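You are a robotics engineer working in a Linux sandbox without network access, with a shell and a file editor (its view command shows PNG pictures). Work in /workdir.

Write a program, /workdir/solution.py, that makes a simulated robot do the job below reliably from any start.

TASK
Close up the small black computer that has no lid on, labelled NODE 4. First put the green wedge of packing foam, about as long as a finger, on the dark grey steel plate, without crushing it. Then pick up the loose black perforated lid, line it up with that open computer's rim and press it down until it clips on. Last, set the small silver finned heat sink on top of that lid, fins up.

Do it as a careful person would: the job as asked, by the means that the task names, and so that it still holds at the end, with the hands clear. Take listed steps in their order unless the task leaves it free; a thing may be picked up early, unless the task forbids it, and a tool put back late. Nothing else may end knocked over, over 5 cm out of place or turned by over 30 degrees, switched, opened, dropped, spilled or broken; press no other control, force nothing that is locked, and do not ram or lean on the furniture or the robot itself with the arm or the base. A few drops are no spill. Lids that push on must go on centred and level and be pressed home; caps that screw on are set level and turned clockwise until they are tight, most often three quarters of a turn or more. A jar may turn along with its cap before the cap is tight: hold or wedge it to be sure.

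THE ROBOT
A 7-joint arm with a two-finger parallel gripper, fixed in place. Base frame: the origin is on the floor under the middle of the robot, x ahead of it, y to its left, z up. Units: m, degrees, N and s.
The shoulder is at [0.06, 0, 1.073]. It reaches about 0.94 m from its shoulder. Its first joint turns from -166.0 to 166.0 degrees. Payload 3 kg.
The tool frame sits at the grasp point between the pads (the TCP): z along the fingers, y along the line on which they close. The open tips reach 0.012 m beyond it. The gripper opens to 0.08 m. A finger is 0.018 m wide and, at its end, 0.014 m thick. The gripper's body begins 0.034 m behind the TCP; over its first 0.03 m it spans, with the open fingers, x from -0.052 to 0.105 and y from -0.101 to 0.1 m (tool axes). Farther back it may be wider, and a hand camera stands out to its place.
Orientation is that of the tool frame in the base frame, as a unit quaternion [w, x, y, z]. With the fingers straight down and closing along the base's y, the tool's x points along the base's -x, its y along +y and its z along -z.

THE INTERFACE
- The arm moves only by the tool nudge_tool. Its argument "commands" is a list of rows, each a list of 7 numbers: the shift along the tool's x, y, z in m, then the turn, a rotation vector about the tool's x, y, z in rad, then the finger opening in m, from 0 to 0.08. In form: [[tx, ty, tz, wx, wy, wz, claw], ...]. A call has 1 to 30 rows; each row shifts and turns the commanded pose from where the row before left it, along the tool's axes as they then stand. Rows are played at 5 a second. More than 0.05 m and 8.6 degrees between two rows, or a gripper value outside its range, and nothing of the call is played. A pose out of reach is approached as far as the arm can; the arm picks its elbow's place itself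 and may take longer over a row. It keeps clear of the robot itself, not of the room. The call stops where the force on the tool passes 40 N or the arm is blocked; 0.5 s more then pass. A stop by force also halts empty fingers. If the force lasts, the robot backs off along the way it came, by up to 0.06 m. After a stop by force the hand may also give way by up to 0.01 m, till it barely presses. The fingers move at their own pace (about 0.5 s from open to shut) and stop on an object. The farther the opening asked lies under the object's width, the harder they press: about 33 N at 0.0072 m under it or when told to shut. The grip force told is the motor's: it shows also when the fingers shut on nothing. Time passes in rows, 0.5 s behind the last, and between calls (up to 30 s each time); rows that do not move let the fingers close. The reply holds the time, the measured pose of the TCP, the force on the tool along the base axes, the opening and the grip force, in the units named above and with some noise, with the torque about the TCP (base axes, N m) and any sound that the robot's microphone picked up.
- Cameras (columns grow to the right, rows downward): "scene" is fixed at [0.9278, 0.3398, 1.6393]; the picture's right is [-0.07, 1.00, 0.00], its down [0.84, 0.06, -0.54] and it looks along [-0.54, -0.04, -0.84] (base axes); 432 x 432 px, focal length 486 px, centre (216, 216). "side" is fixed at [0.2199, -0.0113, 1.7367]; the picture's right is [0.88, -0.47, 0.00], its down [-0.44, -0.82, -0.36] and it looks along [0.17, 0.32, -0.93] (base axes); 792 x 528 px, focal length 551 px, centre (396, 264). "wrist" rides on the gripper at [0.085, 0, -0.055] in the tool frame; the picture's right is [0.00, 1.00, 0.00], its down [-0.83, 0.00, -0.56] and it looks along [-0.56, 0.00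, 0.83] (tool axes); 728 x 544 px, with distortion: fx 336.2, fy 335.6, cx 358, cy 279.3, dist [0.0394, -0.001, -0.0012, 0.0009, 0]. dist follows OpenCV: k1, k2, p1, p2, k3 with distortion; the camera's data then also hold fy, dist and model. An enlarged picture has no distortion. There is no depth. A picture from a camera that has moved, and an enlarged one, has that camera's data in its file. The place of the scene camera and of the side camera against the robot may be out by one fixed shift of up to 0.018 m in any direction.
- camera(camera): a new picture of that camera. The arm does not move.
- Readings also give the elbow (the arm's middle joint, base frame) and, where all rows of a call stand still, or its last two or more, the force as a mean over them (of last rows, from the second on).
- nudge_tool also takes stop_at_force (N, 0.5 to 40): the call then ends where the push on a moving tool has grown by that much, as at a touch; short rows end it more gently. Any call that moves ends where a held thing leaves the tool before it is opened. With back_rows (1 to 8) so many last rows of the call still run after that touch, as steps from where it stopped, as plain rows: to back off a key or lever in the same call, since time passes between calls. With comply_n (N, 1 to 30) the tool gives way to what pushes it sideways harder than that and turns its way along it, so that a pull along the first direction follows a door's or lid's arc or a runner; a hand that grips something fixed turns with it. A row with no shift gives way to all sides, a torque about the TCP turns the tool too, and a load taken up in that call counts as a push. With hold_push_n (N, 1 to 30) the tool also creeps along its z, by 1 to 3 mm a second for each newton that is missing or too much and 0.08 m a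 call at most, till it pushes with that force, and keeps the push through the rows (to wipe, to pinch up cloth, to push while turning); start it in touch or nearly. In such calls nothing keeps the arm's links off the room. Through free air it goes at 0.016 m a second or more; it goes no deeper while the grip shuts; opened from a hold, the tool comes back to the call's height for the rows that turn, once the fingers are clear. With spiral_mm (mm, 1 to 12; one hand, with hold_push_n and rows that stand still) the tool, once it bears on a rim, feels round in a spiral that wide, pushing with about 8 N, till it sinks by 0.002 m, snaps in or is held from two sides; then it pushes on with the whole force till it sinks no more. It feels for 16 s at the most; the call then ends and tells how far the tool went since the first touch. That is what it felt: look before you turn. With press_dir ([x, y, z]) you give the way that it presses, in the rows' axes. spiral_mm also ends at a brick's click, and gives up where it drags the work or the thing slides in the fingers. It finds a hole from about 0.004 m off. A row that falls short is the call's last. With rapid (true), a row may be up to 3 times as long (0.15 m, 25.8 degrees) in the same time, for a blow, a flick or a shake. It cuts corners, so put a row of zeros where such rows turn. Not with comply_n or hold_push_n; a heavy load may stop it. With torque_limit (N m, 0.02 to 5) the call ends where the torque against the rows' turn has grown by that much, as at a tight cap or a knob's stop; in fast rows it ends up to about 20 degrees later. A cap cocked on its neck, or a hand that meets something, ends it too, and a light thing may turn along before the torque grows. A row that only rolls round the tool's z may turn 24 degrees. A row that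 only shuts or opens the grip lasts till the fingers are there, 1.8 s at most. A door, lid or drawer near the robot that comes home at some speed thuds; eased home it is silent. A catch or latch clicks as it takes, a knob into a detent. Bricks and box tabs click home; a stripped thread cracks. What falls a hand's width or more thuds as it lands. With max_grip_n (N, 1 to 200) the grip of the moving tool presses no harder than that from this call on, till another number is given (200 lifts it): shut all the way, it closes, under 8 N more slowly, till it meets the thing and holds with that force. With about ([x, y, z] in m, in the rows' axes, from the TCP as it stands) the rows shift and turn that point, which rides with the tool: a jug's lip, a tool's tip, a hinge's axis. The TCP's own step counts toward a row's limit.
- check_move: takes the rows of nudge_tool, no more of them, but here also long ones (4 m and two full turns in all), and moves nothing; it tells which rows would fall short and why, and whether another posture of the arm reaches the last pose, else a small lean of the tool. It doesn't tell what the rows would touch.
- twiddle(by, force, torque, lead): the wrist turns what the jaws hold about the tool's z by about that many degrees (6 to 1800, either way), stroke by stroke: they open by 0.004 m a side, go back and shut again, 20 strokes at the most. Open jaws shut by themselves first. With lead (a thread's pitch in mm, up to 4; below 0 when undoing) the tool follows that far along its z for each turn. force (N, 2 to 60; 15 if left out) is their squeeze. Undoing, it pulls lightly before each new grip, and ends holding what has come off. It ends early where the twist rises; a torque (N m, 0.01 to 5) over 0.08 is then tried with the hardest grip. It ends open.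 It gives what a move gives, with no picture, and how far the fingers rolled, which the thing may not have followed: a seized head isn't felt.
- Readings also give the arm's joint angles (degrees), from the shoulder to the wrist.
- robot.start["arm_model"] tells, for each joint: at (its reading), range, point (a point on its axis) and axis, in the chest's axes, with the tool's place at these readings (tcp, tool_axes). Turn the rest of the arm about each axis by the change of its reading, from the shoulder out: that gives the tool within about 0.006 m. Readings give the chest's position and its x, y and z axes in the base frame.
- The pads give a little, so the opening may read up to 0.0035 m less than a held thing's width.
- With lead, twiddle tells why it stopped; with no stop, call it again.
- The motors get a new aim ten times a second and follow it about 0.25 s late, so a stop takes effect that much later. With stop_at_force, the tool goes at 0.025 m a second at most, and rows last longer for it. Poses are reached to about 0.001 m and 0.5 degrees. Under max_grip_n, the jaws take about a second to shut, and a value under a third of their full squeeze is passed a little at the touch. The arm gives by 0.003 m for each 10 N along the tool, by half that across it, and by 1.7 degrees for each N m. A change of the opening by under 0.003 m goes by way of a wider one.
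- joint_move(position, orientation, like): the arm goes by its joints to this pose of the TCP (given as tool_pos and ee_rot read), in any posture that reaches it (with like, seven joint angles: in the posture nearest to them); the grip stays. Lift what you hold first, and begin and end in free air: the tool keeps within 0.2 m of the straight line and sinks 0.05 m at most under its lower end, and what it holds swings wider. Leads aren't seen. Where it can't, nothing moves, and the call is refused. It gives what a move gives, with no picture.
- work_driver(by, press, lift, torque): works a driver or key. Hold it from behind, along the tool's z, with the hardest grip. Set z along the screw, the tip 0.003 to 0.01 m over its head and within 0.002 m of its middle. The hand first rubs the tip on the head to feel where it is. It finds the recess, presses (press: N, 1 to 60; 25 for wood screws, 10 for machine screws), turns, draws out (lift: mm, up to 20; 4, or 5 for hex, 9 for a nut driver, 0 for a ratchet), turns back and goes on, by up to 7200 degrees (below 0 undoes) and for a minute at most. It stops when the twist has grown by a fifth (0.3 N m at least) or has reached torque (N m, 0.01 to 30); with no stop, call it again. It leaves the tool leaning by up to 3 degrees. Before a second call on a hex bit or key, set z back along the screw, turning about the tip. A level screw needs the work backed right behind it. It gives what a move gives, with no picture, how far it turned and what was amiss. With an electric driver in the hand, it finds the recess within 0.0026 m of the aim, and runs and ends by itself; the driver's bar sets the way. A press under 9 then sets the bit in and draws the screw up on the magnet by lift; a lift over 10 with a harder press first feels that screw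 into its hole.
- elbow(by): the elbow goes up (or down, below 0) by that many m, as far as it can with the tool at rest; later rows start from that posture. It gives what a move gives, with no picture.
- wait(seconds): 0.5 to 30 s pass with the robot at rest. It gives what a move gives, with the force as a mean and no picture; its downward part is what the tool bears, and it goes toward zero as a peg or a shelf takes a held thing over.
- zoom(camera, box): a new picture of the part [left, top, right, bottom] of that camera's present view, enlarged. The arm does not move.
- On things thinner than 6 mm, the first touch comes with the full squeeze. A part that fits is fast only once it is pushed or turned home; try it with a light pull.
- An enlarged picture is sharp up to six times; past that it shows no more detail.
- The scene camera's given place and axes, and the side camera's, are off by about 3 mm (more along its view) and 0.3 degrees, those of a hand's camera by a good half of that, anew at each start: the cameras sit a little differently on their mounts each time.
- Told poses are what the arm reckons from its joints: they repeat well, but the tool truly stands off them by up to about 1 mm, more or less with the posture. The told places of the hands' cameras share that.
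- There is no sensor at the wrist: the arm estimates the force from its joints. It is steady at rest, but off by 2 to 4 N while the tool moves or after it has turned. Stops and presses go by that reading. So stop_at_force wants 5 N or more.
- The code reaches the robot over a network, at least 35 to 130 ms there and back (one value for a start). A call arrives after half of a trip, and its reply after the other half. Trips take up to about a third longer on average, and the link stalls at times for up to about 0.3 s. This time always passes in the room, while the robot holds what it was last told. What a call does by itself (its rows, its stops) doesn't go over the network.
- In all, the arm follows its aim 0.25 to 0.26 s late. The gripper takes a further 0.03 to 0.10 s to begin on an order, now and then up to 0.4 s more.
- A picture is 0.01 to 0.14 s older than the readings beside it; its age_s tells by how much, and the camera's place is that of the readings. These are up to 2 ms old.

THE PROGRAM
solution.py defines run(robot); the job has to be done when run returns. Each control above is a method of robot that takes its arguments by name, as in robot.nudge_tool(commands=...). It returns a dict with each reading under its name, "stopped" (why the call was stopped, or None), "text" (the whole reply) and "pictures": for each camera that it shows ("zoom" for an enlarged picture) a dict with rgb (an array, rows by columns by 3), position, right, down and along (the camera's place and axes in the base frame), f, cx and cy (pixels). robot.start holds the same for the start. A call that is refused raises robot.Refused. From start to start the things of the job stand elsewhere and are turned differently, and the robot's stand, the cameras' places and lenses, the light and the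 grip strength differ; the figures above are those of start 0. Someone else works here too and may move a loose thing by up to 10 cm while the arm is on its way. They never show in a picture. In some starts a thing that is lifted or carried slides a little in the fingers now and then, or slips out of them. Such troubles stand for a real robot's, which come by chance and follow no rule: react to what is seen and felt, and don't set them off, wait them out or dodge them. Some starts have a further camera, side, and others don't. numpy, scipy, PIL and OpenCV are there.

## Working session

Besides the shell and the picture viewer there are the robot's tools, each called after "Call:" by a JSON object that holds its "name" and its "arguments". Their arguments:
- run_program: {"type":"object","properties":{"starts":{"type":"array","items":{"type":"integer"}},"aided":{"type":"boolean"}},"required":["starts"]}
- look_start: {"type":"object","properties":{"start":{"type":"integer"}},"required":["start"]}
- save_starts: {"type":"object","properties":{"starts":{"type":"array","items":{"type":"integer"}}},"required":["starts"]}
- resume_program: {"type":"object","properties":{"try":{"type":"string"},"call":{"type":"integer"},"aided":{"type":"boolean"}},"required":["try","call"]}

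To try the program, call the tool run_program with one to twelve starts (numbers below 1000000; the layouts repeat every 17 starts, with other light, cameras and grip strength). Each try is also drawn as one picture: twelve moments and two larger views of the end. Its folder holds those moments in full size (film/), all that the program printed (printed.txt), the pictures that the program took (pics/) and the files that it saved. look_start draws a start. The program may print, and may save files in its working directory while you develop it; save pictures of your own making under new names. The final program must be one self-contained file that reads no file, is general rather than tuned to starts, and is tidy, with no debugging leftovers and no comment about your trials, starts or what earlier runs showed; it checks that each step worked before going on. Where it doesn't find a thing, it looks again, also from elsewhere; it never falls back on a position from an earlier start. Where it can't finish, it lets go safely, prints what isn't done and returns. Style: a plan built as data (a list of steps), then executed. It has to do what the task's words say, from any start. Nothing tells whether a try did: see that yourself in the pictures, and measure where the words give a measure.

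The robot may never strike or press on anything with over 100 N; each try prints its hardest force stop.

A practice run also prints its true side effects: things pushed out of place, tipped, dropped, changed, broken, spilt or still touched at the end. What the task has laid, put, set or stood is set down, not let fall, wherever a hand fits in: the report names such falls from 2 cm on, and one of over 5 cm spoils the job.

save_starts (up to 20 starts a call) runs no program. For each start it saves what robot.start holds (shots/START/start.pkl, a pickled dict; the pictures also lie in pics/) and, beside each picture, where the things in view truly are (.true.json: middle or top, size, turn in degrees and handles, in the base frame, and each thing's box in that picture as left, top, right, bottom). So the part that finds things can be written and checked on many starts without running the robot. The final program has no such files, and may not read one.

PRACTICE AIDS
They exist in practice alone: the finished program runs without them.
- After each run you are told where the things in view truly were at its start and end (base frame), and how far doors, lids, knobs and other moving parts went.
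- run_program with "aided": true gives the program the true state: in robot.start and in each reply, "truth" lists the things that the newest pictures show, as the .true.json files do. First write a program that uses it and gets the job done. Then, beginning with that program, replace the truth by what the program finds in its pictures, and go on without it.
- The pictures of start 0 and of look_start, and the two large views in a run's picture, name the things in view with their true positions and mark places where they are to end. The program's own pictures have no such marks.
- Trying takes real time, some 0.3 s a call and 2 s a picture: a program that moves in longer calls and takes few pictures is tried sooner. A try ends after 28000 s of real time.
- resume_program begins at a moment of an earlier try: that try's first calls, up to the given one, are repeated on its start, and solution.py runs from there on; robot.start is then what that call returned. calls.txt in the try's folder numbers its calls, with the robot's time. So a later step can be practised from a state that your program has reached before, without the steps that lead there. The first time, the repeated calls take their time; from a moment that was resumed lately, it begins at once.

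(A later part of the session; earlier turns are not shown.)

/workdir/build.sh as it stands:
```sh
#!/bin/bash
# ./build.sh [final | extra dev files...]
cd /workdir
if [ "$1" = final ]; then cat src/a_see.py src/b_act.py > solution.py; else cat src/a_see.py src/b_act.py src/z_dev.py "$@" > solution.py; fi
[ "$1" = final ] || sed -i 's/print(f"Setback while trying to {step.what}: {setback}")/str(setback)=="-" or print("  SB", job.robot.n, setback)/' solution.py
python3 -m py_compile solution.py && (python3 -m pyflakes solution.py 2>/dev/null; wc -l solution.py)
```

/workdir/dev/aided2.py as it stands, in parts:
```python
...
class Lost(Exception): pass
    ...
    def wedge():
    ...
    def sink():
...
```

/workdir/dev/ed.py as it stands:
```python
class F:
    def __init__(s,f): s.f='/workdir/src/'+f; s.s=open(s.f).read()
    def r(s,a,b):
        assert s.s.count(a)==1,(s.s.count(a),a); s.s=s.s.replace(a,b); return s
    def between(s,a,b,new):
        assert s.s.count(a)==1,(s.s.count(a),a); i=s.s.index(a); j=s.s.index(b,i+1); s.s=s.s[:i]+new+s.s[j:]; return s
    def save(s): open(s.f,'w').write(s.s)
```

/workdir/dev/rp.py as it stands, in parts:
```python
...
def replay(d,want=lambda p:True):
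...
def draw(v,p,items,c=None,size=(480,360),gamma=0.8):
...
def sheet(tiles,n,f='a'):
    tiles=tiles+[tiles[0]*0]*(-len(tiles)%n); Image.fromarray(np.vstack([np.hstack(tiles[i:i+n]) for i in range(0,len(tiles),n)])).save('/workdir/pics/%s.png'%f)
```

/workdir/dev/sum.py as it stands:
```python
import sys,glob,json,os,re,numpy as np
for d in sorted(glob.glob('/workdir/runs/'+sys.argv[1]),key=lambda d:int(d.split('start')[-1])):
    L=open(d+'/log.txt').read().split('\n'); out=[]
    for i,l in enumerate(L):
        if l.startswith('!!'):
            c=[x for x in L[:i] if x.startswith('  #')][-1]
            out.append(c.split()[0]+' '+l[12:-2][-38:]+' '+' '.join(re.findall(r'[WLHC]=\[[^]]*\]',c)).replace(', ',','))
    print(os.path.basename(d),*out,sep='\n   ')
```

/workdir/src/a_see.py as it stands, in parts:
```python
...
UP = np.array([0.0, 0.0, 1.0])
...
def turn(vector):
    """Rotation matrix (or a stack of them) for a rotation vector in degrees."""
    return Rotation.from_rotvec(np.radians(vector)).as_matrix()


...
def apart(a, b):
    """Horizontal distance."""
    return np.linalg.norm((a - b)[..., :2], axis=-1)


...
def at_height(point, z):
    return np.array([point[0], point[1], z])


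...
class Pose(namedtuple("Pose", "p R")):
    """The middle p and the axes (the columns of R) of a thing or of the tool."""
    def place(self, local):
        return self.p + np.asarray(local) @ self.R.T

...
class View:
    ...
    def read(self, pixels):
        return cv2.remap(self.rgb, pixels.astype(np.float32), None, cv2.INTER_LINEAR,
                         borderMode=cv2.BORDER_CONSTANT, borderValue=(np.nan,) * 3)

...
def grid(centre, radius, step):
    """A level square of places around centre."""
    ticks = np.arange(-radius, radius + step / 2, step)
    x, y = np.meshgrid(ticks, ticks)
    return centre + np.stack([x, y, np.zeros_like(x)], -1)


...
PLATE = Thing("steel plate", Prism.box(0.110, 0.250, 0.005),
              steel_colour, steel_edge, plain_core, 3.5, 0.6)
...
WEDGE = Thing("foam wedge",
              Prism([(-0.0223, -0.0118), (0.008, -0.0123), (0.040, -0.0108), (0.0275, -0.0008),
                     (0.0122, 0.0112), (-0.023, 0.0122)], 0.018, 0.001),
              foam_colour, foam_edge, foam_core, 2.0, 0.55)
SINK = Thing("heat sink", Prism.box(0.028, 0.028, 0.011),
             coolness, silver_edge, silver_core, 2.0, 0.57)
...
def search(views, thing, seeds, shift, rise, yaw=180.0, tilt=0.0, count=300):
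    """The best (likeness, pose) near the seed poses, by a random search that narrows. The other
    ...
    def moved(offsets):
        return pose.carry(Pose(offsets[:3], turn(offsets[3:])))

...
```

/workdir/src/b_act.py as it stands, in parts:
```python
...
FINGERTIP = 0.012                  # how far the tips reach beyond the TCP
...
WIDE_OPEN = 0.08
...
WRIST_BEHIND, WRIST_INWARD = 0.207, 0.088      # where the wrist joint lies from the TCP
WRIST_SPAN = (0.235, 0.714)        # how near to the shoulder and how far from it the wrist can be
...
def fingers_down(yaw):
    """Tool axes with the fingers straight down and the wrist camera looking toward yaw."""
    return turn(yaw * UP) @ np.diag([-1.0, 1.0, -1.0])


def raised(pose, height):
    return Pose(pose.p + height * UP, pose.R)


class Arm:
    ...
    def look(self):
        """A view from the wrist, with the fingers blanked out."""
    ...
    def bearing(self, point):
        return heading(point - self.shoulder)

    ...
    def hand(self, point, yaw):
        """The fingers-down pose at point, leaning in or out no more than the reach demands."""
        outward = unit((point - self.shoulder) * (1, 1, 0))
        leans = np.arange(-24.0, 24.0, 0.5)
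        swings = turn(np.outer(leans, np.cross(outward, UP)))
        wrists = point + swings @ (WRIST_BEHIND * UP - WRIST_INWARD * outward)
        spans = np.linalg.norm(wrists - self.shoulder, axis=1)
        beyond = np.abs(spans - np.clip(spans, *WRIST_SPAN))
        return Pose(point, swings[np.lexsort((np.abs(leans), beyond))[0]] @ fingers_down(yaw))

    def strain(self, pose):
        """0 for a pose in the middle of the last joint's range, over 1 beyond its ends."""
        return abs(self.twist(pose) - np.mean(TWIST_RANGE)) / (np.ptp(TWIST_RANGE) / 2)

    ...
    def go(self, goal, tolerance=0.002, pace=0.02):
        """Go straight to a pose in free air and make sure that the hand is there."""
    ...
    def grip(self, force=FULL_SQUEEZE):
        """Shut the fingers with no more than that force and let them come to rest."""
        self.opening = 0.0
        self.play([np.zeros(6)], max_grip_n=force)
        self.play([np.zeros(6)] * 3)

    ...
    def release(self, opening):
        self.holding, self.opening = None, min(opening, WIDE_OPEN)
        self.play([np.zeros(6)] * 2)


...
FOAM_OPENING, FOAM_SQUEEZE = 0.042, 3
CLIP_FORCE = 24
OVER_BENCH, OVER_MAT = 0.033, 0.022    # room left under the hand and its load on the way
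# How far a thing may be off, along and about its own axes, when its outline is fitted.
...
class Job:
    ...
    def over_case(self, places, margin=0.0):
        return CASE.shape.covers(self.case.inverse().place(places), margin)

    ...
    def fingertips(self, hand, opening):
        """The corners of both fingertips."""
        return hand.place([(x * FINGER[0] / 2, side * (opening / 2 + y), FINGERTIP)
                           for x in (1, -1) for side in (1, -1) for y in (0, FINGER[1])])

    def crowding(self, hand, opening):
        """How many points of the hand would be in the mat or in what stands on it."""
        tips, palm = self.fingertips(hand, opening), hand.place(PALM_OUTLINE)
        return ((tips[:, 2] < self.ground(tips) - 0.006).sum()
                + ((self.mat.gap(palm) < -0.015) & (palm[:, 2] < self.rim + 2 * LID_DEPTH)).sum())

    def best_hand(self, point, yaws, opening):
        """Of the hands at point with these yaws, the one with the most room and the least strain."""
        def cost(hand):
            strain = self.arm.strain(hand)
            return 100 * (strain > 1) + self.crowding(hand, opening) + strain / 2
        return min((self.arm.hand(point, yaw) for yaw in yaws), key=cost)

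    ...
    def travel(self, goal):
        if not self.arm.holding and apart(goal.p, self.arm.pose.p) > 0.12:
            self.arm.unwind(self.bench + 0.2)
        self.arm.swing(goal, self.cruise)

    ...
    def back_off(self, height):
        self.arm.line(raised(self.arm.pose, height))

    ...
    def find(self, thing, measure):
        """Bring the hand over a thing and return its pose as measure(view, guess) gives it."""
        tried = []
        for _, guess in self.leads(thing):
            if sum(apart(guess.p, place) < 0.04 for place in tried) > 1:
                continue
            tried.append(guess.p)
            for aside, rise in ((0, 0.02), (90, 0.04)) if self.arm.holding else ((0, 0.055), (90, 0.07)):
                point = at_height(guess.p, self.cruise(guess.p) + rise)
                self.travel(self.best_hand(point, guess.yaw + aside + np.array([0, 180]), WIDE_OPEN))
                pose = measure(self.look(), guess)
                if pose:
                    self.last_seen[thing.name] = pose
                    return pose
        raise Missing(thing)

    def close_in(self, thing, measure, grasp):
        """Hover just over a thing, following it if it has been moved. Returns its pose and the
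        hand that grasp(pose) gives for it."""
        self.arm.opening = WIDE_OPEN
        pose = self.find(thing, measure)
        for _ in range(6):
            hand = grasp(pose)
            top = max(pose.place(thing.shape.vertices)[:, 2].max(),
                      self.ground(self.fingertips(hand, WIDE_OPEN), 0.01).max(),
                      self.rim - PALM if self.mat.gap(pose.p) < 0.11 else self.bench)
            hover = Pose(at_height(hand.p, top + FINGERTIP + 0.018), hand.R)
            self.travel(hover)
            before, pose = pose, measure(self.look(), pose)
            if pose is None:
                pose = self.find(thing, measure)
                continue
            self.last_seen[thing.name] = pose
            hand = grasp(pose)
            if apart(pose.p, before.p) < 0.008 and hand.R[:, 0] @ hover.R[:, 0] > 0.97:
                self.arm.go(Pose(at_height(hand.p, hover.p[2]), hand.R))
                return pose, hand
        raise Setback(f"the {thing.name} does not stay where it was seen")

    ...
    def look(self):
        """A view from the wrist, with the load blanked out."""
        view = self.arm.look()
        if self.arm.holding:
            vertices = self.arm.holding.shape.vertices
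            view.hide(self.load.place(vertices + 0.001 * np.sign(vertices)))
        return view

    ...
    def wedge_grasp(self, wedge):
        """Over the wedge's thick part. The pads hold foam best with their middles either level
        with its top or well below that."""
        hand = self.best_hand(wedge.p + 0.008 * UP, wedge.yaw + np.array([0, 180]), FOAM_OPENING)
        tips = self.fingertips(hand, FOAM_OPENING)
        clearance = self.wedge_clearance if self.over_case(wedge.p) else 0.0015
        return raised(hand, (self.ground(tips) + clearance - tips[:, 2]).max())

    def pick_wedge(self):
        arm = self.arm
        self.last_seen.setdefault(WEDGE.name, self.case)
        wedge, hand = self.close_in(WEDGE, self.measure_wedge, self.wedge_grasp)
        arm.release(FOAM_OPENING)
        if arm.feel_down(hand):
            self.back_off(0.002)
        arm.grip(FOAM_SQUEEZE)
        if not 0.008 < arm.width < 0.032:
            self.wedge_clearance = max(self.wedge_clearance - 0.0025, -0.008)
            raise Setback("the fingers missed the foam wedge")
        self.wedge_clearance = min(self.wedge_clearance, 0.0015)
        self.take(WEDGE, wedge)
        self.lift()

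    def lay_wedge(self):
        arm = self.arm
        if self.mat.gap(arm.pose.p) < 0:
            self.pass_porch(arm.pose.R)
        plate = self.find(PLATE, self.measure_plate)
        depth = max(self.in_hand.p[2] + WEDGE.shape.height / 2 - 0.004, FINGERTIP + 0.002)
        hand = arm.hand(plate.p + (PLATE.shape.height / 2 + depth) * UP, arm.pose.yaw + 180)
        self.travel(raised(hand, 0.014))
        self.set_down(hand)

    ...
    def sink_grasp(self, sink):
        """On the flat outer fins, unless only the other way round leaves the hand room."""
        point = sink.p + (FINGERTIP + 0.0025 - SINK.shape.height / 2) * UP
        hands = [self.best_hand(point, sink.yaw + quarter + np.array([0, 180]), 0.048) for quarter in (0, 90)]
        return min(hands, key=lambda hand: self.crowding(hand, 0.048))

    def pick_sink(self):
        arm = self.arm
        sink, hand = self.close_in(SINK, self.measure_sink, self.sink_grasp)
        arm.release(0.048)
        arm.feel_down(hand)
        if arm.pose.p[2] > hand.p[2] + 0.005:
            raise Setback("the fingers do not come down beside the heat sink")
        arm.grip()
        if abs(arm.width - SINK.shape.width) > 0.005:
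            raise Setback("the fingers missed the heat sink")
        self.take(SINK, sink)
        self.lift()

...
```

Call:
{"name": "run_program", "arguments": {"starts": [212,213,214,215,216,217,229,301,302,303,304,305], "aided": true}}

```text
start 212: the program ran to its end; ended at 180 s after 117 calls; force stops 1, the hardest at 40 N; side effects: none; picture: runs/044_start212/film.png
truly, at the start (base frame, m): foam wedge middle [0.39, -0.696, 0.835], turned 179.0 degrees; steel plate middle [0.151, -0.26, 0.782], turned -87.0 degrees; studded computer middle [0.383, -0.71, 0.817], turned -3.0 degrees; heat sink middle [0.289, -0.546, 0.785], turned -177.0 degrees; black computer lid middle [0.35, -0.43, 0.782], turned -180.0 degrees
truly, at the end (base frame, m): foam wedge middle [0.15, -0.26, 0.794], turned 60.0 degrees; steel plate middle [0.159, -0.26, 0.782], turned -86.0 degrees; studded computer middle [0.383, -0.71, 0.817], turned -3.0 degrees; heat sink middle [0.378, -0.71, 0.838], turned -93.0 degrees; black computer lid middle [0.383, -0.71, 0.831], turned 177.0 degrees; node 4 power button middle [0.336, -0.689, 0.82], slid to -0.0 (shut 0.0, open 0.001); router power plug middle [0.46, -0.673, 0.813], turned 178.0 degrees; memory card middle [0.341, -0.709, 0.809], turned 87.0 degrees
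truly, parts that move: node 2 cooling fan turns from 0 (shut) to 360 (open) degrees: -0 at the start, -0 to -0 on the way, -0 at the end; node 4 power button slides from 0 (shut) to 1 (open) mm: -0 at the start, -0 to -0 on the way, -0 at the end; router reset button slides from 0 (shut) to 1 (open) mm: -0 at the start, -0 to -0 on the way, -0 at the end; node 3 power button slides from 0 (shut) to 1 (open) mm: -0 at the start, -0 to -0 on the way, -0 at the end
  SB 27 the fingers lost their hold on the foam wedge
Done: the wedge is on the plate, the lid is clipped on and the heat sink stands on it.
clock 176.4 calls 115 bench 0.7789 lens [-0.8575  0.6296 -1.5901]

start 213: the program ran to its end; ended at 310 s after 268 calls; force stops 0; side effects: none; picture: runs/044_start213/film.png
truly, at the start (base frame, m): foam wedge middle [0.803, -0.252, 0.835], turned -136.0 degrees; steel plate middle [0.423, -0.208, 0.782], turned -110.0 degrees; studded computer middle [0.808, -0.267, 0.817], turned 42.0 degrees; heat sink middle [0.854, 0.146, 0.785], turned -64.0 degrees; black computer lid middle [0.587, -0.092, 0.782], turned -135.0 degrees
truly, at the end (base frame, m): foam wedge middle [0.428, -0.205, 0.794], turned -143.0 degrees; steel plate middle [0.423, -0.208, 0.782], turned -110.0 degrees; studded computer middle [0.809, -0.267, 0.817], turned 42.0 degrees; heat sink middle [0.806, -0.26, 0.838], turned -47.0 degrees; black computer lid middle [0.809, -0.267, 0.831], turned -138.0 degrees
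truly, parts that move: node 2 cooling fan turns from 0 (shut) to 360 (open) degrees: -0 at the start, -0 to -0 on the way, -0 at the end; router reset button slides from 0 (shut) to 1 (open) mm: -0 at the start, -0 to -0 on the way, -0 at the end; node 4 power button slides from 0 (shut) to 1 (open) mm: -0 at the start, -0 to -0 on the way, -0 at the end; node 3 power button slides from 0 (shut) to 1 (open) mm: -0 at the start, -0 to -0 on the way, -0 at the end
  SB 46 the fingers lost their hold on the lid
  SB 63 the lid lay where the fingers could not get round it
  SB 124 the heat sink does not stay where it was seen
  SB 152 the heat sink does not stay where it was seen
  SB 180 the heat sink does not stay where it was seen
  SB 208 the heat sink does not stay where it was seen
  SB 236 the heat sink does not stay where it was seen
Done: the wedge is on the plate, the lid is clipped on and the heat sink stands on it.
clock 307.0 calls 266 bench 0.7816 lens [-0.0892 -0.1229  1.2613]

start 214: the program ran to its end; ended at 134 s after 90 calls; force stops 0; side effects: none; picture: runs/044_start214/film.png
truly, at the start (base frame, m): foam wedge middle [0.696, 0.29, 0.835], turned -91.0 degrees; steel plate middle [0.424, -0.003, 0.782], turned 10.0 degrees; studded computer middle [0.71, 0.283, 0.817], turned 87.0 degrees; heat sink middle [0.394, 0.618, 0.785], turned 154.0 degrees; black computer lid middle [0.43, 0.25, 0.782], turned -90.0 degrees
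truly, at the end (base frame, m): foam wedge middle [0.431, -0.008, 0.794], turned 158.0 degrees; steel plate middle [0.424, -0.003, 0.782], turned 10.0 degrees; studded computer middle [0.712, 0.283, 0.817], turned 87.0 degrees; heat sink middle [0.712, 0.282, 0.838], turned 177.0 degrees; black computer lid middle [0.712, 0.283, 0.831], turned -93.0 degrees; router power plug middle [0.673, 0.36, 0.813], turned -92.0 degrees; mini router middle [0.712, 0.377, 0.817], turned -92.0 degrees; adapter lead plug middle [0.753, 0.247, 0.813], turned 87.0 degrees; black computer lid middle [0.721, 0.465, 0.831], turned 88.0 degrees
truly, parts that move: node 2 cooling fan turns from 0 (shut) to 360 (open) degrees: -0 at the start, -0 to -0 on the way, -0 at the end; node 4 power button slides from 0 (shut) to 1 (open) mm: -0 at the start, -0 to -0 on the way, -0 at the end; router reset button slides from 0 (shut) to 1 (open) mm: -0 at the start, -0 to -0 on the way, -0 at the end; node 3 power button slides from 0 (shut) to 1 (open) mm: -0 at the start, -0 to -0 on the way, -0 at the end
Done: the wedge is on the plate, the lid is clipped on and the heat sink stands on it.
clock 131.3 calls 88 bench 0.7808 lens [ 0.081  -0.5499  1.9822]

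start 215: the program ran to its end; ended at 187 s after 152 calls; force stops 0; side effects: none; picture: runs/044_start215/film.png
truly, at the start (base frame, m): foam wedge middle [0.39, -0.696, 0.835], turned 179.0 degrees; steel plate middle [-0.004, -0.581, 0.782], turned -158.0 degrees; studded computer middle [0.383, -0.71, 0.817], turned -3.0 degrees; heat sink middle [0.282, -0.487, 0.785], turned 47.0 degrees; black computer lid middle [0.35, -0.43, 0.782], turned 180.0 degrees; node 4 power button middle [0.336, -0.689, 0.82], slid to -0.0 (shut 0.0, open 0.001)
truly, at the end (base frame, m): foam wedge middle [0.0, -0.587, 0.794], turned 168.0 degrees; steel plate middle [-0.004, -0.581, 0.782], turned -158.0 degrees; studded computer middle [0.383, -0.711, 0.817], turned -3.0 degrees; heat sink middle [0.38, -0.711, 0.838], turned 88.0 degrees; black computer lid middle [0.383, -0.711, 0.83], turned 177.0 degrees; router power plug middle [0.46, -0.673, 0.813], turned 178.0 degrees
truly, parts that move: node 4 power button slides from 0 (shut) to 1 (open) mm: -0 at the start, -0 to -0 on the way, -0 at the end; node 2 cooling fan turns from 0 (shut) to 360 (open) degrees: -0 at the start, -0 to -0 on the way, -0 at the end; router reset button slides from 0 (shut) to 1 (open) mm: -0 at the start, -0 to -0 on the way, -0 at the end; node 3 power button slides from 0 (shut) to 1 (open) mm: -0 at the start, -0 to -0 on the way, -0 at the end; power strip switch turns from -11 (shut) to 11 (open) degrees: -11 at the start, -11 to -11 on the way, -11 at the end
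Done: the wedge is on the plate, the lid is clipped on and the heat sink stands on it.
clock 184.1 calls 150 bench 0.7805 lens [-1.1754 -2.4462  3.6959]

start 216: the program ran to its end; ended at 152 s after 109 calls; force stops 0; side effects: none; picture: runs/044_start216/film.png
truly, at the start (base frame, m): foam wedge middle [0.31, 0.746, 0.835], turned -1.0 degrees; steel plate middle [0.51, 0.39, 0.782], turned 23.0 degrees; studded computer middle [0.317, 0.76, 0.817], turned 177.0 degrees; heat sink middle [0.18, 0.483, 0.785], turned -61.0 degrees; black computer lid middle [0.35, 0.48, 0.782], turned 0.0 degrees
truly, at the end (base frame, m): foam wedge middle [0.504, 0.396, 0.794], turned -11.0 degrees; steel plate middle [0.51, 0.39, 0.782], turned 23.0 degrees; studded computer middle [0.318, 0.761, 0.817], turned 177.0 degrees; heat sink middle [0.317, 0.761, 0.838], turned -93.0 degrees; black computer lid middle [0.318, 0.761, 0.831], turned -3.0 degrees; router power plug middle [0.241, 0.722, 0.813], turned -2.0 degrees
truly, parts that move: node 3 power button slides from 0 (shut) to 1 (open) mm: -0 at the start, -0 to -0 on the way, -0 at the end; node 2 cooling fan turns from 0 (shut) to 360 (open) degrees: -0 at the start, -0 to -0 on the way, -0 at the end; node 4 power button slides from 0 (shut) to 1 (open) mm: -0 at the start, -0 to -0 on the way, -0 at the end; router reset button slides from 0 (shut) to 1 (open) mm: -0 at the start, -0 to -0 on the way, -0 at the end; power strip switch turns from -11 (shut) to 11 (open) degrees: -11 at the start, -11 to -11 on the way, -11 at the end; node 1 cooling fan turns from 0 (shut) to 360 (open) degrees: -0 at the start, -0 to -0 on the way, -0 at the end
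  SB 82 the fingers lost their hold on the heat sink
Done: the wedge is on the plate, the lid is clipped on and the heat sink stands on it.
clock 149.8 calls 107 bench 0.7805 lens [ 0.8958  0.3837 -0.4267]

start 217: the program ran to its end; ended at 139 s after 97 calls; force stops 0; side effects: none; picture: runs/044_start217/film.png
truly, at the start (base frame, m): foam wedge middle [0.746, 0.34, 0.835], turned -91.0 degrees; steel plate middle [0.36, 0.045, 0.782], turned 139.0 degrees; studded computer middle [0.76, 0.333, 0.817], turned 87.0 degrees; heat sink middle [0.493, 0.588, 0.785], turned 90.0 degrees; black computer lid middle [0.48, 0.3, 0.782], turned -90.0 degrees
truly, at the end (base frame, m): foam wedge middle [0.358, 0.055, 0.794], turned -74.0 degrees; steel plate middle [0.36, 0.045, 0.782], turned 139.0 degrees; studded computer middle [0.761, 0.332, 0.817], turned 87.0 degrees; heat sink middle [0.761, 0.331, 0.838], turned -3.0 degrees; black computer lid middle [0.761, 0.332, 0.831], turned -93.0 degrees; router power plug middle [0.723, 0.41, 0.813], turned -92.0 degrees
truly, parts that move: node 2 cooling fan turns from 0 (shut) to 360 (open) degrees: -0 at the start, -0 to -0 on the way, -0 at the end; node 4 power button slides from 0 (shut) to 1 (open) mm: -0 at the start, -0 to -0 on the way, -0 at the end; router reset button slides from 0 (shut) to 1 (open) mm: -0 at the start, -0 to -0 on the way, -0 at the end; node 3 power button slides from 0 (shut) to 1 (open) mm: -0 at the start, -0 to -0 on the way, -0 at the end; power strip switch turns from -11 (shut) to 11 (open) degrees: -11 at the start, -11 to -11 on the way, -11 at the end; node 1 cooling fan turns from 0 (shut) to 360 (open) degrees: -0 at the start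, -0 to -0 on the way, -0 at the end
Done: the wedge is on the plate, the lid is clipped on and the heat sink stands on it.
clock 136.2 calls 95 bench 0.7795 lens [-1.1455 -1.1117  1.7293]

start 229: the program ran to its end; ended at 203 s after 154 calls; force stops 0; side effects: none; picture: runs/044_start229/film.png
truly, at the start (base frame, m): foam wedge middle [0.39, -0.696, 0.835], turned 179.0 degrees; steel plate middle [0.151, -0.26, 0.782], turned -87.0 degrees; studded computer middle [0.383, -0.71, 0.817], turned -3.0 degrees; heat sink middle [0.289, -0.546, 0.785], turned -177.0 degrees; black computer lid middle [0.35, -0.43, 0.782], turned -180.0 degrees; torn card scrap middle [0.146, -0.758, 0.783], its own corners [[0.184, -0.752, 0.783], [0.14, -0.721, 0.791], [0.111, -0.769, 0.786], [0.154, -0.798, 0.784]], 100% lying open; power adapter middle [-0.095, -0.872, 0.797], turned -58.0 degrees
truly, at the end (base frame, m): foam wedge middle [0.151, -0.263, 0.794], turned 60.0 degrees; steel plate middle [0.16, -0.26, 0.782], turned -86.0 degrees; studded computer middle [0.383, -0.712, 0.817], turned -3.0 degrees; heat sink middle [0.382, -0.712, 0.838], turned -93.0 degrees; black computer lid middle [0.383, -0.712, 0.831], turned 177.0 degrees; foam crumb middle [0.202, -0.588, 0.781], turned 131.0 degrees; router power plug middle [0.46, -0.673, 0.813], turned 178.0 degrees
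truly, parts that move: node 4 power button slides from 0 (shut) to 1 (open) mm: -0 at the start, -0 to -0 on the way, -0 at the end; node 2 cooling fan turns from 0 (shut) to 360 (open) degrees: -0 at the start, -0 to -0 on the way, -0 at the end; router reset button slides from 0 (shut) to 1 (open) mm: -0 at the start, -0 to -0 on the way, -0 at the end; node 3 power button slides from 0 (shut) to 1 (open) mm: -0 at the start, -0 to -0 on the way, -0 at the end; power strip switch turns from -11 (shut) to 11 (open) degrees: -11 at the start, -11 to -11 on the way, -11 at the end
Done: the wedge is on the plate, the lid is clipped on and the heat sink stands on it.
clock 199.9 calls 152 bench 0.7801 lens [ 1.29    1.1375 -0.9949]

start 301: the program ran to its end; ended at 143 s after 96 calls; force stops 0; side effects: none; picture: runs/044_start301/film.png
truly, at the start (base frame, m): foam wedge middle [0.31, 0.746, 0.835], turned -1.0 degrees; steel plate middle [0.51, 0.39, 0.782], turned 23.0 degrees; studded computer middle [0.317, 0.76, 0.817], turned 177.0 degrees; heat sink middle [0.18, 0.483, 0.785], turned -61.0 degrees; black computer lid middle [0.35, 0.48, 0.782], turned 0.0 degrees; router power plug middle [0.24, 0.722, 0.813], turned -2.0 degrees
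truly, at the end (base frame, m): foam wedge middle [0.505, 0.396, 0.794], turned -8.0 degrees; steel plate middle [0.51, 0.39, 0.782], turned 23.0 degrees; studded computer middle [0.318, 0.761, 0.817], turned 178.0 degrees; heat sink middle [0.321, 0.763, 0.838], turned 88.0 degrees; black computer lid middle [0.318, 0.761, 0.831], turned -2.0 degrees; router power plug middle [0.241, 0.722, 0.813], turned -2.0 degrees
truly, parts that move: node 3 power button slides from 0 (shut) to 1 (open) mm: -0 at the start, -0 to -0 on the way, -0 at the end; node 2 cooling fan turns from 0 (shut) to 360 (open) degrees: -0 at the start, -0 to -0 on the way, -0 at the end; node 4 power button slides from 0 (shut) to 1 (open) mm: -0 at the start, -0 to -0 on the way, -0 at the end; router reset button slides from 0 (shut) to 1 (open) mm: -0 at the start, -0 to -0 on the way, -0 at the end
Done: the wedge is on the plate, the lid is clipped on and the heat sink stands on it.
clock 140.7 calls 94 bench 0.7795 lens [-2.0158 -0.2615  1.696 ]

start 302: the program ran to its end; ended at 151 s after 110 calls; force stops 0; side effects: none; picture: runs/044_start302/film.png
truly, at the start (base frame, m): foam wedge middle [0.746, 0.34, 0.835], turned -91.0 degrees; steel plate middle [0.36, 0.045, 0.782], turned 139.0 degrees; studded computer middle [0.76, 0.333, 0.817], turned 87.0 degrees; heat sink middle [0.493, 0.588, 0.785], turned 90.0 degrees; black computer lid middle [0.48, 0.3, 0.782], turned -90.0 degrees
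truly, at the end (base frame, m): foam wedge middle [0.357, 0.053, 0.794], turned -73.0 degrees; steel plate middle [0.36, 0.045, 0.782], turned 139.0 degrees; studded computer middle [0.761, 0.332, 0.817], turned 88.0 degrees; heat sink middle [0.761, 0.333, 0.838], turned -2.0 degrees; black computer lid middle [0.761, 0.332, 0.831], turned -93.0 degrees; router power plug middle [0.723, 0.41, 0.813], turned -92.0 degrees
truly, parts that move: node 2 cooling fan turns from 0 (shut) to 360 (open) degrees: -0 at the start, -0 to -0 on the way, -0 at the end; node 4 power button slides from 0 (shut) to 1 (open) mm: -0 at the start, -0 to -0 on the way, -0 at the end; router reset button slides from 0 (shut) to 1 (open) mm: -0 at the start, -0 to -0 on the way, -0 at the end; node 3 power button slides from 0 (shut) to 1 (open) mm: -0 at the start, -0 to -0 on the way, -0 at the end; node 1 cooling fan turns from 0 (shut) to 360 (open) degrees: -0 at the start, -0 to -0 on the way, -0 at the end
  SB 83 the fingers lost their hold on the heat sink
Done: the wedge is on the plate, the lid is clipped on and the heat sink stands on it.
clock 147.8 calls 108 bench 0.7801 lens [ 0.0967  1.1271 -0.3995]

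start 303: the program ran to its end; ended at 125 s after 92 calls; force stops 0; side effects: none; picture: runs/044_start303/film.png
truly, at the start (base frame, m): foam wedge middle [0.696, 0.34, 0.835], turned -91.0 degrees; steel plate middle [0.49, 0.022, 0.782], turned -90.0 degrees; studded computer middle [0.71, 0.333, 0.817], turned 87.0 degrees; heat sink middle [0.426, 0.208, 0.785], turned 4.0 degrees; black computer lid middle [0.43, 0.3, 0.782], turned -90.0 degrees; router power plug middle [0.672, 0.41, 0.813], turned -92.0 degrees; mini router middle [0.711, 0.427, 0.817], turned -92.0 degrees; adapter lead plug middle [0.751, 0.296, 0.813], turned 87.0 degrees
truly, at the end (base frame, m): foam wedge middle [0.496, 0.027, 0.794], turned -124.0 degrees; steel plate middle [0.49, 0.022, 0.782], turned -90.0 degrees; studded computer middle [0.712, 0.334, 0.817], turned 87.0 degrees; heat sink middle [0.711, 0.329, 0.838], turned -2.0 degrees; black computer lid middle [0.712, 0.334, 0.831], turned -93.0 degrees; router power plug middle [0.673, 0.41, 0.813], turned -92.0 degrees; mini router middle [0.712, 0.427, 0.817], turned -92.0 degrees; adapter lead plug middle [0.753, 0.297, 0.813], turned 87.0 degrees
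truly, parts that move: node 3 power button slides from 0 (shut) to 1 (open) mm: -0 at the start, -0 to -0 on the way, -0 at the end; node 2 cooling fan turns from 0 (shut) to 360 (open) degrees: -0 at the start, -0 to -0 on the way, -0 at the end; node 4 power button slides from 0 (shut) to 1 (open) mm: -0 at the start, -0 to -0 on the way, -0 at the end; router reset button slides from 0 (shut) to 1 (open) mm: -0 at the start, -0 to -0 on the way, -0 at the end
Done: the wedge is on the plate, the lid is clipped on and the heat sink stands on it.
clock 122.3 calls 90 bench 0.7780 lens [-0.7213  0.8676  0.636 ]

start 304: the program ran to its end; ended at 151 s after 112 calls; force stops 0; side effects: none; picture: runs/044_start304/film.png
truly, at the start (base frame, m): foam wedge middle [0.696, 0.34, 0.835], turned -91.0 degrees; steel plate middle [0.466, -0.007, 0.782], turned -158.0 degrees; studded computer middle [0.71, 0.333, 0.817], turned 87.0 degrees; heat sink middle [0.578, 0.379, 0.785], turned -94.0 degrees; black computer lid middle [0.43, 0.3, 0.782], turned -90.0 degrees
truly, at the end (base frame, m): foam wedge middle [0.472, -0.011, 0.794], turned 169.0 degrees; steel plate middle [0.466, -0.007, 0.782], turned -158.0 degrees; studded computer middle [0.712, 0.334, 0.817], turned 87.0 degrees; heat sink middle [0.712, 0.332, 0.838], turned -4.0 degrees; black computer lid middle [0.712, 0.334, 0.831], turned -93.0 degrees; node 4 power button middle [0.691, 0.287, 0.82], slid to -0.0 (shut 0.0, open 0.001); router power plug middle [0.673, 0.41, 0.813], turned -92.0 degrees; memory card middle [0.71, 0.292, 0.809], turned 177.0 degrees; mini router middle [0.711, 0.427, 0.817], turned -92.0 degrees; adapter lead plug middle [0.753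, 0.297, 0.813], turned 87.0 degrees
truly, parts that move: node 4 power button slides from 0 (shut) to 1 (open) mm: -0 at the start, -0 to -0 on the way, -0 at the end; node 2 cooling fan turns from 0 (shut) to 360 (open) degrees: -0 at the start, -0 to -0 on the way, -0 at the end; router reset button slides from 0 (shut) to 1 (open) mm: -0 at the start, -0 to -0 on the way, -0 at the end; node 3 power button slides from 0 (shut) to 1 (open) mm: -0 at the start, -0 to -0 on the way, -0 at the end
Done: the wedge is on the plate, the lid is clipped on and the heat sink stands on it.
clock 148.4 calls 110 bench 0.7795 lens [-0.6576  0.2831 -2.4296]

start 305: the program ran to its end; ended at 144 s after 108 calls; force stops 0; side effects: none; picture: runs/044_start305/film.png
truly, at the start (base frame, m): foam wedge middle [0.534, 0.591, 0.835], turned -46.0 degrees; steel plate middle [0.542, 0.123, 0.782], turned 42.0 degrees; studded computer middle [0.549, 0.596, 0.817], turned 132.0 degrees; heat sink middle [0.172, 0.393, 0.785], turned -114.0 degrees; black computer lid middle [0.375, 0.375, 0.782], turned -45.0 degrees
truly, at the end (base frame, m): foam wedge middle [0.551, 0.123, 0.794], turned -172.0 degrees; steel plate middle [0.542, 0.123, 0.782], turned 42.0 degrees; studded computer middle [0.55, 0.598, 0.817], turned 132.0 degrees; heat sink middle [0.553, 0.596, 0.838], turned -138.0 degrees; black computer lid middle [0.55, 0.597, 0.83], turned -48.0 degrees; router power plug middle [0.469, 0.624, 0.813], turned -47.0 degrees; mini router middle [0.484, 0.664, 0.817], turned -47.0 degrees
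truly, parts that move: node 2 cooling fan turns from 0 (shut) to 360 (open) degrees: -0 at the start, -0 to -0 on the way, -0 at the end; node 4 power button slides from 0 (shut) to 1 (open) mm: -0 at the start, -0 to -0 on the way, -0 at the end; router reset button slides from 0 (shut) to 1 (open) mm: -0 at the start, -0 to -0 on the way, -0 at the end; node 3 power button slides from 0 (shut) to 1 (open) mm: -0 at the start, -0 to -0 on the way, -0 at the end
Done: the wedge is on the plate, the lid is clipped on and the heat sink stands on it.
clock 141.3 calls 106 bench 0.7811 lens [ 0.8256 -0.9464 -1.2363]
```

```bash
cd /workdir && python3 dev/sum.py '044*' | grep -B1 '   #' | grep -v -- '^--' | head -24; dev/lg 044_start213 | grep -E "^ #(10[0-9]|11[0-4]) |measure_sink" | head -16; echo; dev/lg 044_start229 | sed -n '/== lay_wedge/,/== pick_lid/p'; dev/lg 044_start212 | grep -B4 -A1 '); the comm'
```

```text
044_start212
   #27 gers lost their hold on the foam wedge W=[0.233,-0.396,0.789,114.0,0.0]
044_start213
   #46 the fingers lost their hold on the lid L=[0.727,-0.175,0.782,-142.0,0.0]
   #63 ere the fingers could not get round it 
   #124 t sink does not stay where it was seen 
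   #152 t sink does not stay where it was seen 
   #180 t sink does not stay where it was seen 
   #208 t sink does not stay where it was seen 
   #236 t sink does not stay where it was seen 
044_start216
   #82 ngers lost their hold on the heat sink H=[0.206,0.506,0.785,-69.0,0.0]
044_start302
   #83 ngers lost their hold on the heat sink H=[0.561,0.357,0.785,3.0,0.0]
measure_sink -> ([0.8537 0.1454 0.7871] yaw 26.0 tilt 0.0)
 #101 152.3 4 [0.8538,0.1452,0.8219] F [0.6,0.0,-0.9] w 0.0798 0.0 H=[0.906,0.112,0.785,-63.0,0.0]
measure_sink -> None
 #103 154.0 3 [0.8535,0.1455,0.8821] F [-0.5,0.4,0.3] w 0.0798 0.1 
measure_sink -> ([0.9068 0.1127 0.7871] yaw 27.0 tilt 0.0)
 #105 155.8 4 [0.9057,0.1121,0.8213] F [1.8,0.9,-1.4] w 0.0798 0.1 
measure_sink -> None
 #107 157.7 4 [0.9067,0.1136,0.8821] F [0.1,0.1,-0.1] w 0.0798 0.0 
measure_sink -> ([0.9052 0.1109 0.7871] yaw 27.0 tilt 0.0)
 #109 159.5 4 [0.9047,0.1103,0.822] F [0.1,0.0,-1.2] w 0.0798 0.0 
measure_sink -> None
 #111 161.3 4 [0.9051,0.1111,0.8814] F [0.2,-0.9,-0.4] w 0.0798 0.0 
measure_sink -> ([0.9054 0.1108 0.7871] yaw 27.0 tilt 0.0)
 #113 163.2 3 [0.9052,0.1114,0.8219] F [-1.0,1.8,0.7] w 0.0798 0.0 
measure_sink -> None
measure_sink -> ([0.9055 0.111 0.7871] yaw 27.0 tilt 0.0)

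== lay_wedge
 #24 35.8 8 [0.3908,-0.5204,0.8319] F [0.2,-2.2,0.0] w 0.0194 2.1 W=[0.399,-0.523,0.823,178.0,9.0]
 #25 40.1 18 [0.1432,-0.2606,0.8516] F [-0.9,2.9,-2.9] w 0.0194 2.3 W=[0.137,-0.264,0.842,60.0,4.0]
search steel plate -> [0.8789,([ 0.1509 -0.259 0.7826] yaw -86.6 tilt 0.0)]
 #27 41.6 3 [0.1515,-0.2582,0.8132] F [-1.8,3.3,-1.8] w 0.0194 1.4 W=[0.145,-0.262,0.804,60.0,2.0]
 #28 45.4 16 S6 [0.1502,-0.259,0.7997] F [0.5,-1.8,2.4] w 0.0194 2.1 W=[0.144,-0.263,0.794,60.0,2.0]
 #29 46.7 2 [0.1494,-0.2595,0.8002] F [-2.8,0.1,5.6] w 0.0407 0.0 W=[0.151,-0.263,0.794,60.0,0.0] P=[0.16,-0.26,0.782,-86.0,0.0]
 #30 48.3 5 [0.1511,-0.2587,0.8636] F [0.2,1.1,-1.4] w 0.0414 0.0 
== check_wedge
 #31 49.6 2 [0.1511,-0.2587,0.8636] F [0.1,1.1,-1.5] w 0.0799 0.0 
measure_wedge -> ([ 0.1573 -0.2589 0.7957] yaw -85.7 tilt 2.1)
search steel plate -> [0.8134,([ 0.1577 -0.2592 0.7826] yaw -86.5 tilt 0.0)]
== pick_lid
 #38 55.0 2 [0.2345,-0.3899,0.8274] F [0.5,1.8,0.2] w 0.0415 0.0 
 #39 57.5 9 S6 [0.2341,-0.3899,0.8047] F [0.9,-1.9,0.0] w 0.0415 0.1 
 #40 61.1 14 S6 [0.2354,-0.3904,0.7933] F [-1.8,1.0,0.9] w 0.0415 0.0 TOUCH 
 #41 62.1 2 [0.2354,-0.3903,0.7952] F [-2.2,0.3,-0.9] w 0.0415 0.0 
 #42 64.4 1 {'max_grip_n': 3} [0.2356,-0.3907,0.7967] F [-0.2,-0.4,-1.1] w 0.0225 16.1 ); the commanded pose is now the measured one W=[0.233,-0.396,0.794,114.0,17.0]
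 #43 66.1 3 [0.2354,-0.3907,0.7958] F [-0.2,0.0,-0.5] w 0.0173 10.7 W=[0.233,-0.396,0.789,115.0,0.0]
```

```bash
cd /workdir && cat > dev/gs.py <<'E'
import re,glob,sys,numpy as np
rows=[]
for d in sorted(sum((glob.glob('/workdir/runs/'+a) for a in sys.argv[1:]),[])):
    try: L=open(d+'/log.txt').read().split('\n')
    except: continue
    W=None
    for i,l in enumerate(L):
        if "'max_grip_n': 3}" in l:
            g=lambda l:(float(re.search(r'\[[-\d.]+, [-\d.]+, ([\d.]+)\] F',l).group(1)),*map(float,re.search(r' w ([\d.]+) ([\d.]+)',l).groups()))
            a,b,c=g(L[i-1]),g(l),g(L[i+1])
            rows.append((W[2],a[0],'%s W%.3f z%.4f dz%+.1f w%.1f/%.1f f%.1f/%.1f %s'%(d[-12:].replace('_start','-').lstrip('s/'),W[2],a[0],(b[0]-a[0])*1e3,b[1]*1e3,c[1]*1e3,b[2],c[2],'STOP' if '); the' in l else '')))
        m=re.search(r'W=(\[[^]]*\])',l)
        if m: W=eval(m.group(1))
for r in sorted(rows): print(r[2])
E
python3 dev/gs.py '02[01]*' '035*' '04[34]*'; cat > /tmp/l.py <<'E'
from rp import *
T=[draw(v,p,[],None,(600,450),1) for p,v in replay('044_start213',lambda p:p['n'] in (104,106))]
sheet(T,2)
E
cd dev && python3 - < /tmp/l.py; grep -A2 "#106 " ../runs/044_start213/log.txt
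```

```text
043-207 W0.789 z0.7922 dz+0.7 w18.2/17.9 f4.2/2.9 
035-107 W0.789 z0.7939 dz+0.8 w20.4/18.9 f8.6/1.9 
044-212 W0.789 z0.7952 dz+1.5 w22.5/17.3 f16.1/10.7 STOP
021-11 W0.833 z0.8422 dz-0.6 w15.2/11.3 f2.0/5.4 
043-210 W0.835 z0.8429 dz+0.2 w23.1/22.6 f1.8/1.0 
043-202 W0.835 z0.8436 dz+0.1 w23.0/17.3 f10.4/0.9 
035-103 W0.835 z0.8437 dz+0.3 w21.2/21.2 f1.2/0.6 
035-107 W0.835 z0.8438 dz+0.2 w21.5/17.0 f1.7/2.1 
043-209 W0.835 z0.8439 dz+0.1 w21.2/18.4 f1.3/0.8 
021-6 W0.835 z0.8440 dz-0.3 w21.6/20.9 f0.4/1.8 
021-14 W0.835 z0.8441 dz+0.4 w19.5/16.8 f7.0/4.2 
043-208 W0.835 z0.8441 dz+0.1 w22.8/20.5 f2.5/1.5 
021-16 W0.835 z0.8442 dz+0.1 w24.4/20.5 f1.2/1.6 
021-7 W0.835 z0.8442 dz+0.1 w22.7/17.4 f10.1/1.8 
043-201 W0.835 z0.8442 dz+0.0 w20.8/18.1 f1.5/12.0 
044-217 W0.835 z0.8442 dz+0.2 w21.7/20.7 f1.4/1.0 
043-205 W0.835 z0.8443 dz+0.1 w23.4/17.9 f1.5/10.8 
044-213 W0.835 z0.8443 dz+0.4 w22.1/16.5 f11.1/12.9 
021-15 W0.835 z0.8444 dz+0.2 w22.4/18.5 f2.1/2.2 
035-106 W0.835 z0.8444 dz+0.3 w21.1/21.0 f1.3/1.2 
043-211 W0.835 z0.8444 dz+0.0 w23.9/17.0 f8.7/11.7 
044-216 W0.835 z0.8446 dz+0.1 w23.6/20.9 f1.4/2.0 
021-11 W0.835 z0.8449 dz-0.2 w22.6/22.2 f1.5/1.5 
044-305 W0.835 z0.8449 dz+0.3 w22.9/21.6 f9.0/1.0 
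021-10 W0.835 z0.8450 dz+0.0 w21.1/20.5 f0.3/1.3 
044-302 W0.835 z0.8450 dz+0.2 w23.7/22.5 f8.3/1.4 
044-301 W0.835 z0.8452 dz+0.3 w23.8/19.5 f2.0/1.8 
043-204 W0.835 z0.8453 dz+0.0 w19.5/19.2 f11.6/2.0 
044-304 W0.835 z0.8453 dz+0.2 w22.1/20.1 f2.9/1.7 
043-207 W0.835 z0.8454 dz+0.0 w23.4/17.3 f0.8/10.0 
043-203 W0.835 z0.8455 dz+0.2 w23.1/20.7 f2.2/1.2 
044-215 W0.835 z0.8455 dz-1.1 w22.9/21.0 f0.8/1.4 
044-229 W0.835 z0.8455 dz+0.1 w21.6/19.4 f0.7/1.5 
044-214 W0.835 z0.8458 dz+0.1 w23.5/21.8 f1.7/1.2 
044-303 W0.835 z0.8459 dz-0.5 w21.1/19.7 f1.3/2.4 
043-212 W0.835 z0.8460 dz-0.9 w19.1/18.7 f6.1/2.2 
043-206 W0.835 z0.8462 dz+0.0 w22.4/16.4 f1.8/1.2 
044-212 W0.835 z0.8462 dz+0.1 w22.3/17.8 f2.0/1.7 
  #106 camera {'camera': 'wrist'}
spot_sink -> [0.5406, Pose([0.9035 0.1091 0.7871] yaw 26.0 tilt 0.0)] t0.4
measure_sink -> None t0.4
```

View /workdir/pics/a.png

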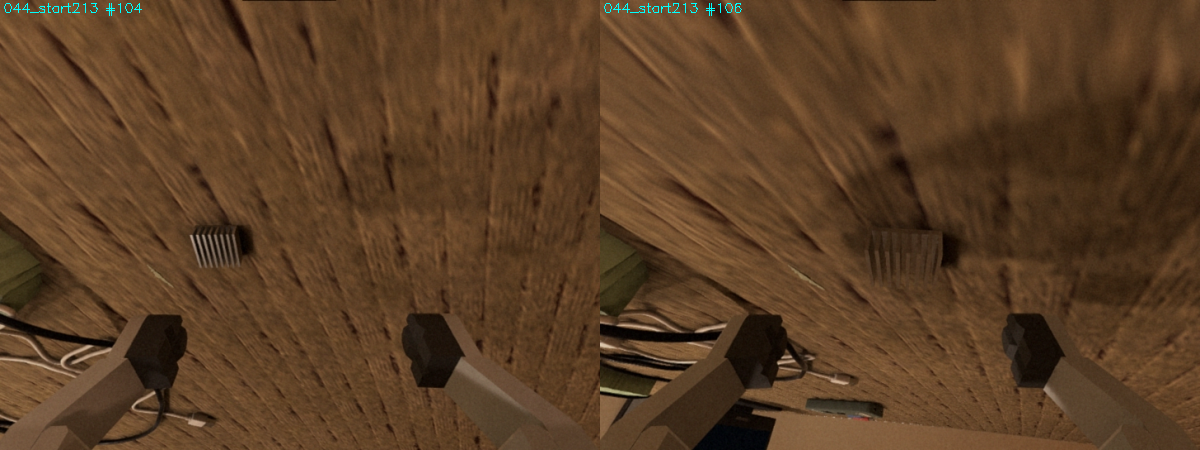

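```bash
cd /workdir && cat > /tmp/e.py <<'E'
from ed import F
f=F('b_act.py')
f.between('''        """The fingers-down pose at point, leaning in or out''','''    def strain''','''        """The fingers-down pose at point. It leans no more than the reach demands, and rather so
        that both fingers stay equally high."""
        upright = fingers_down(yaw)
        leans = grid(np.zeros(3), 20, 1.0).reshape(-1, 3)
        wrists = point + turn(leans @ upright.T) @ (WRIST_BEHIND * UP)
        spans = np.hypot(apart(wrists, self.shoulder) - WRIST_INWARD, wrists[:, 2] - self.shoulder[2])
        beyond = np.abs(spans - np.clip(spans, *WRIST_SPAN))
        return Pose(point, upright @ turn(leans[np.lexsort((leans ** 2 @ (4, 1, 0), beyond))[0]]))

''')
f.r('''            return 100 * (strain > 1) + self.crowding(hand, opening) + strain / 2
''','''            return 100 * (strain > 1) + self.crowding(hand, opening) + 4 * abs(hand.R[2, 1]) + strain / 2
''')
f.r('''        """Of the hands at point with these yaws, the one with the most room and the least strain."""
''','''        """Of the hands at point with these yaws, the best for room, level fingers and little strain."""
''')
f.r('''    def crowding(self, hand, opening):''','''    def with_tips_at(self, z, hand, opening):
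        """The hand raised or lowered so that its lowest fingertip is at that height."""
        return raised(hand, z - self.fingertips(hand, opening)[:, 2].min())

    def crowding(self, hand, opening):''')
f.r('''            hover = Pose(at_height(hand.p, top + FINGERTIP + 0.018), hand.R)
            self.travel(hover)
            before, pose = pose, measure(self.look(), pose)
            if pose is None:
                pose = self.find(thing, measure)
                continue
            self.last_seen[thing.name] = pose
            hand = grasp(pose)
            if apart(pose.p, before.p) < 0.008 and hand.R[:, 0] @ hover.R[:, 0] > 0.97:
                self.arm.go(Pose(at_height(hand.p, hover.p[2]), hand.R))
                return pose, hand
''','''            hover = self.with_tips_at(top + 0.018, hand, WIDE_OPEN)
            self.travel(hover)
            before, from_near = pose, measure(self.look(), pose)
            pose = self.last_seen[thing.name] = from_near or self.find(thing, measure)
            hand = grasp(pose)
            if apart(pose.p, before.p) < 0.008 and hand.R[:, 0] @ hover.R[:, 0] > 0.97:
                if not from_near:
                    self.travel(hover)
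                self.arm.go(Pose(at_height(hand.p, hover.p[2]), hand.R))
                return pose, hand
''')
f.r('''        """Hover just over a thing, following it if it has been moved. Returns its pose and the
        hand that grasp(pose) gives for it."""''','''        """Hover just over a thing once two looks agree on it, following it if it has been moved.
        Returns its pose and the hand that grasp(pose) gives for it."""''')
f.r('''if self.over_case(wedge.p) else 0.0015
''','''if self.over_case(wedge.p) else -0.002
''')
f.r('''            self.back_off(0.002)
        arm.grip(FOAM_SQUEEZE)''','''            self.back_off(0.002 if self.over_case(wedge.p) else 0.001)
        arm.grip(FOAM_SQUEEZE)''')
f.between('''        depth = max(self.in_hand.p[2] + WEDGE''','''        self.travel(raised(hand, 0.014))''','''        hand = arm.hand(plate.p + FINGERTIP * UP, arm.pose.yaw + 180)
        if hand.tilt > 2:
            hand = self.best_hand(hand.p, arm.bearing(plate.p) + np.array([0, 180]), FOAM_OPENING)
        overhang = max(self.in_hand.p[2] + WEDGE.shape.height / 2 - FINGERTIP - 0.004, 0.002)
        hand = self.with_tips_at(self.bench + PLATE.shape.height + overhang, hand, FOAM_OPENING)
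''')
f.between('''        """On the flat outer fins, unless''','''    def pick_sink''','''        """On the flat outer fins, unless the other way round gives more room or more level fingers."""
        tips = sink.p[2] - SINK.shape.height / 2 + 0.0025
        hands = [self.best_hand(at_height(sink.p, tips + FINGERTIP), sink.yaw + np.array(yaws), SINK_OPENING)
                 for yaws in ((0, 180), (90, 270))]
        hand = min(hands, key=lambda hand: self.crowding(hand, SINK_OPENING) + max(abs(hand.R[2, 1]), 0.08))
        return self.with_tips_at(tips, hand, SINK_OPENING)

''')
f.r("arm.release(0.048)","arm.release(SINK_OPENING)")
f.r('''CLIP_FORCE = 24
''','''SINK_OPENING = 0.046
CLIP_FORCE = 24
''')
f.r('''            for aside, rise in ((0, 0.02), (90, 0.04)) if self.arm.holding else ((0, 0.055), (90, 0.07)):
''','''            rises = (0.02, 0.04) if self.arm.holding else (0.055, 0.07)
            for aside, rise in zip((0, 90), rises):
''')
f.save()
E
cd dev && python3 - < /tmp/e.py && cd .. && grep -n "def perch" -A8 src/b_act.py; cat dev/sab_lid.py
```

```text
850:    def perch(self):
851-        """The hand that stands the held heat sink on the middle of the lid."""
852-        point = at_height(self.case.p, self.rim + LID_DEPTH + SINK.shape.height / 2)
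853-        hands = [Pose(point, turn(quarter * UP) @ self.case.R).carry(self.in_hand.inverse())
854-                 for quarter in (0, 90, 180, 270)]
855-        return min(hands, key=lambda pose: pose.R[:, 0] @ self.case.R[:, 0])
856-
857-    def set_sink_down(self):
858-        if not self.over_case(self.arm.pose.p):
def dev_job(job):
    job.arm.opening=0.0; job.take(LID, job.arm.pose.carry(Pose((FINGERTIP - LID.shape.height / 2) * UP, fingers_down(0).T)))
def _rel(job):
    l=job.case.inverse().place(_S['L'][:3]); return '(x%.0f y%.0f z%.3f yaw%.0f tilt%.0f) C%s'%(l[0]*1000,abs(l[1])*1000,_S['L'][2],(_S['L'][3]-job.case.yaw+90)%180-90,_S['L'][4],_S['C'][[0,1,3]])
def _drop(y,x,yaw,h):
    def f(job):
        if f.done: return
        a=job.arm; way=unit((job.porch()-job.case.p)*(1,1,0)); s=job.seat()
        job.travel(Pose(s.p+(y*way+x*job.case.R[:,0]+h*UP)/1000,turn(yaw*UP)@s.R)); f.done=True
        a.holding=None; a.opening=0.078; a.play([np.zeros(6)]*2); job.back_off(0.01); a.opening=0.0; a.play([np.zeros(6)]*2); a.holding=LID
        print('DROP',(y,x,yaw,h),'#',_J['robot'].n,_rel(job)); raise Setback('-')
    f.done=False
    return Step('x',PLAN0.fetch,[f],8)
PLAN0=PLAN[0]
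PLAN=[_drop(*d) for d in DROPS]+PLAN[:2]
_dl=Job.draw_lid_clear
def _dl2(job,lid): _dl(job,lid); print('  drawn to',_rel(job)); raise Setback('-')
Job.draw_lid_clear=_dl2
```

```bash
cd /workdir && cat > /tmp/e.py <<'E'
from ed import F
f=F('b_act.py')
f.between('''        hands = [Pose(point, turn(quarter * UP) @ self.case.R)''','''    def set_sink_down''','''        hand = self.arm.hand(point, self.case.yaw)
        return Pose(hand.place(-self.in_hand.p), hand.R)

''')
f.save()
E
cd dev && python3 - < /tmp/e.py && cd ..
./build.sh
```

```text
1528 solution.py
```

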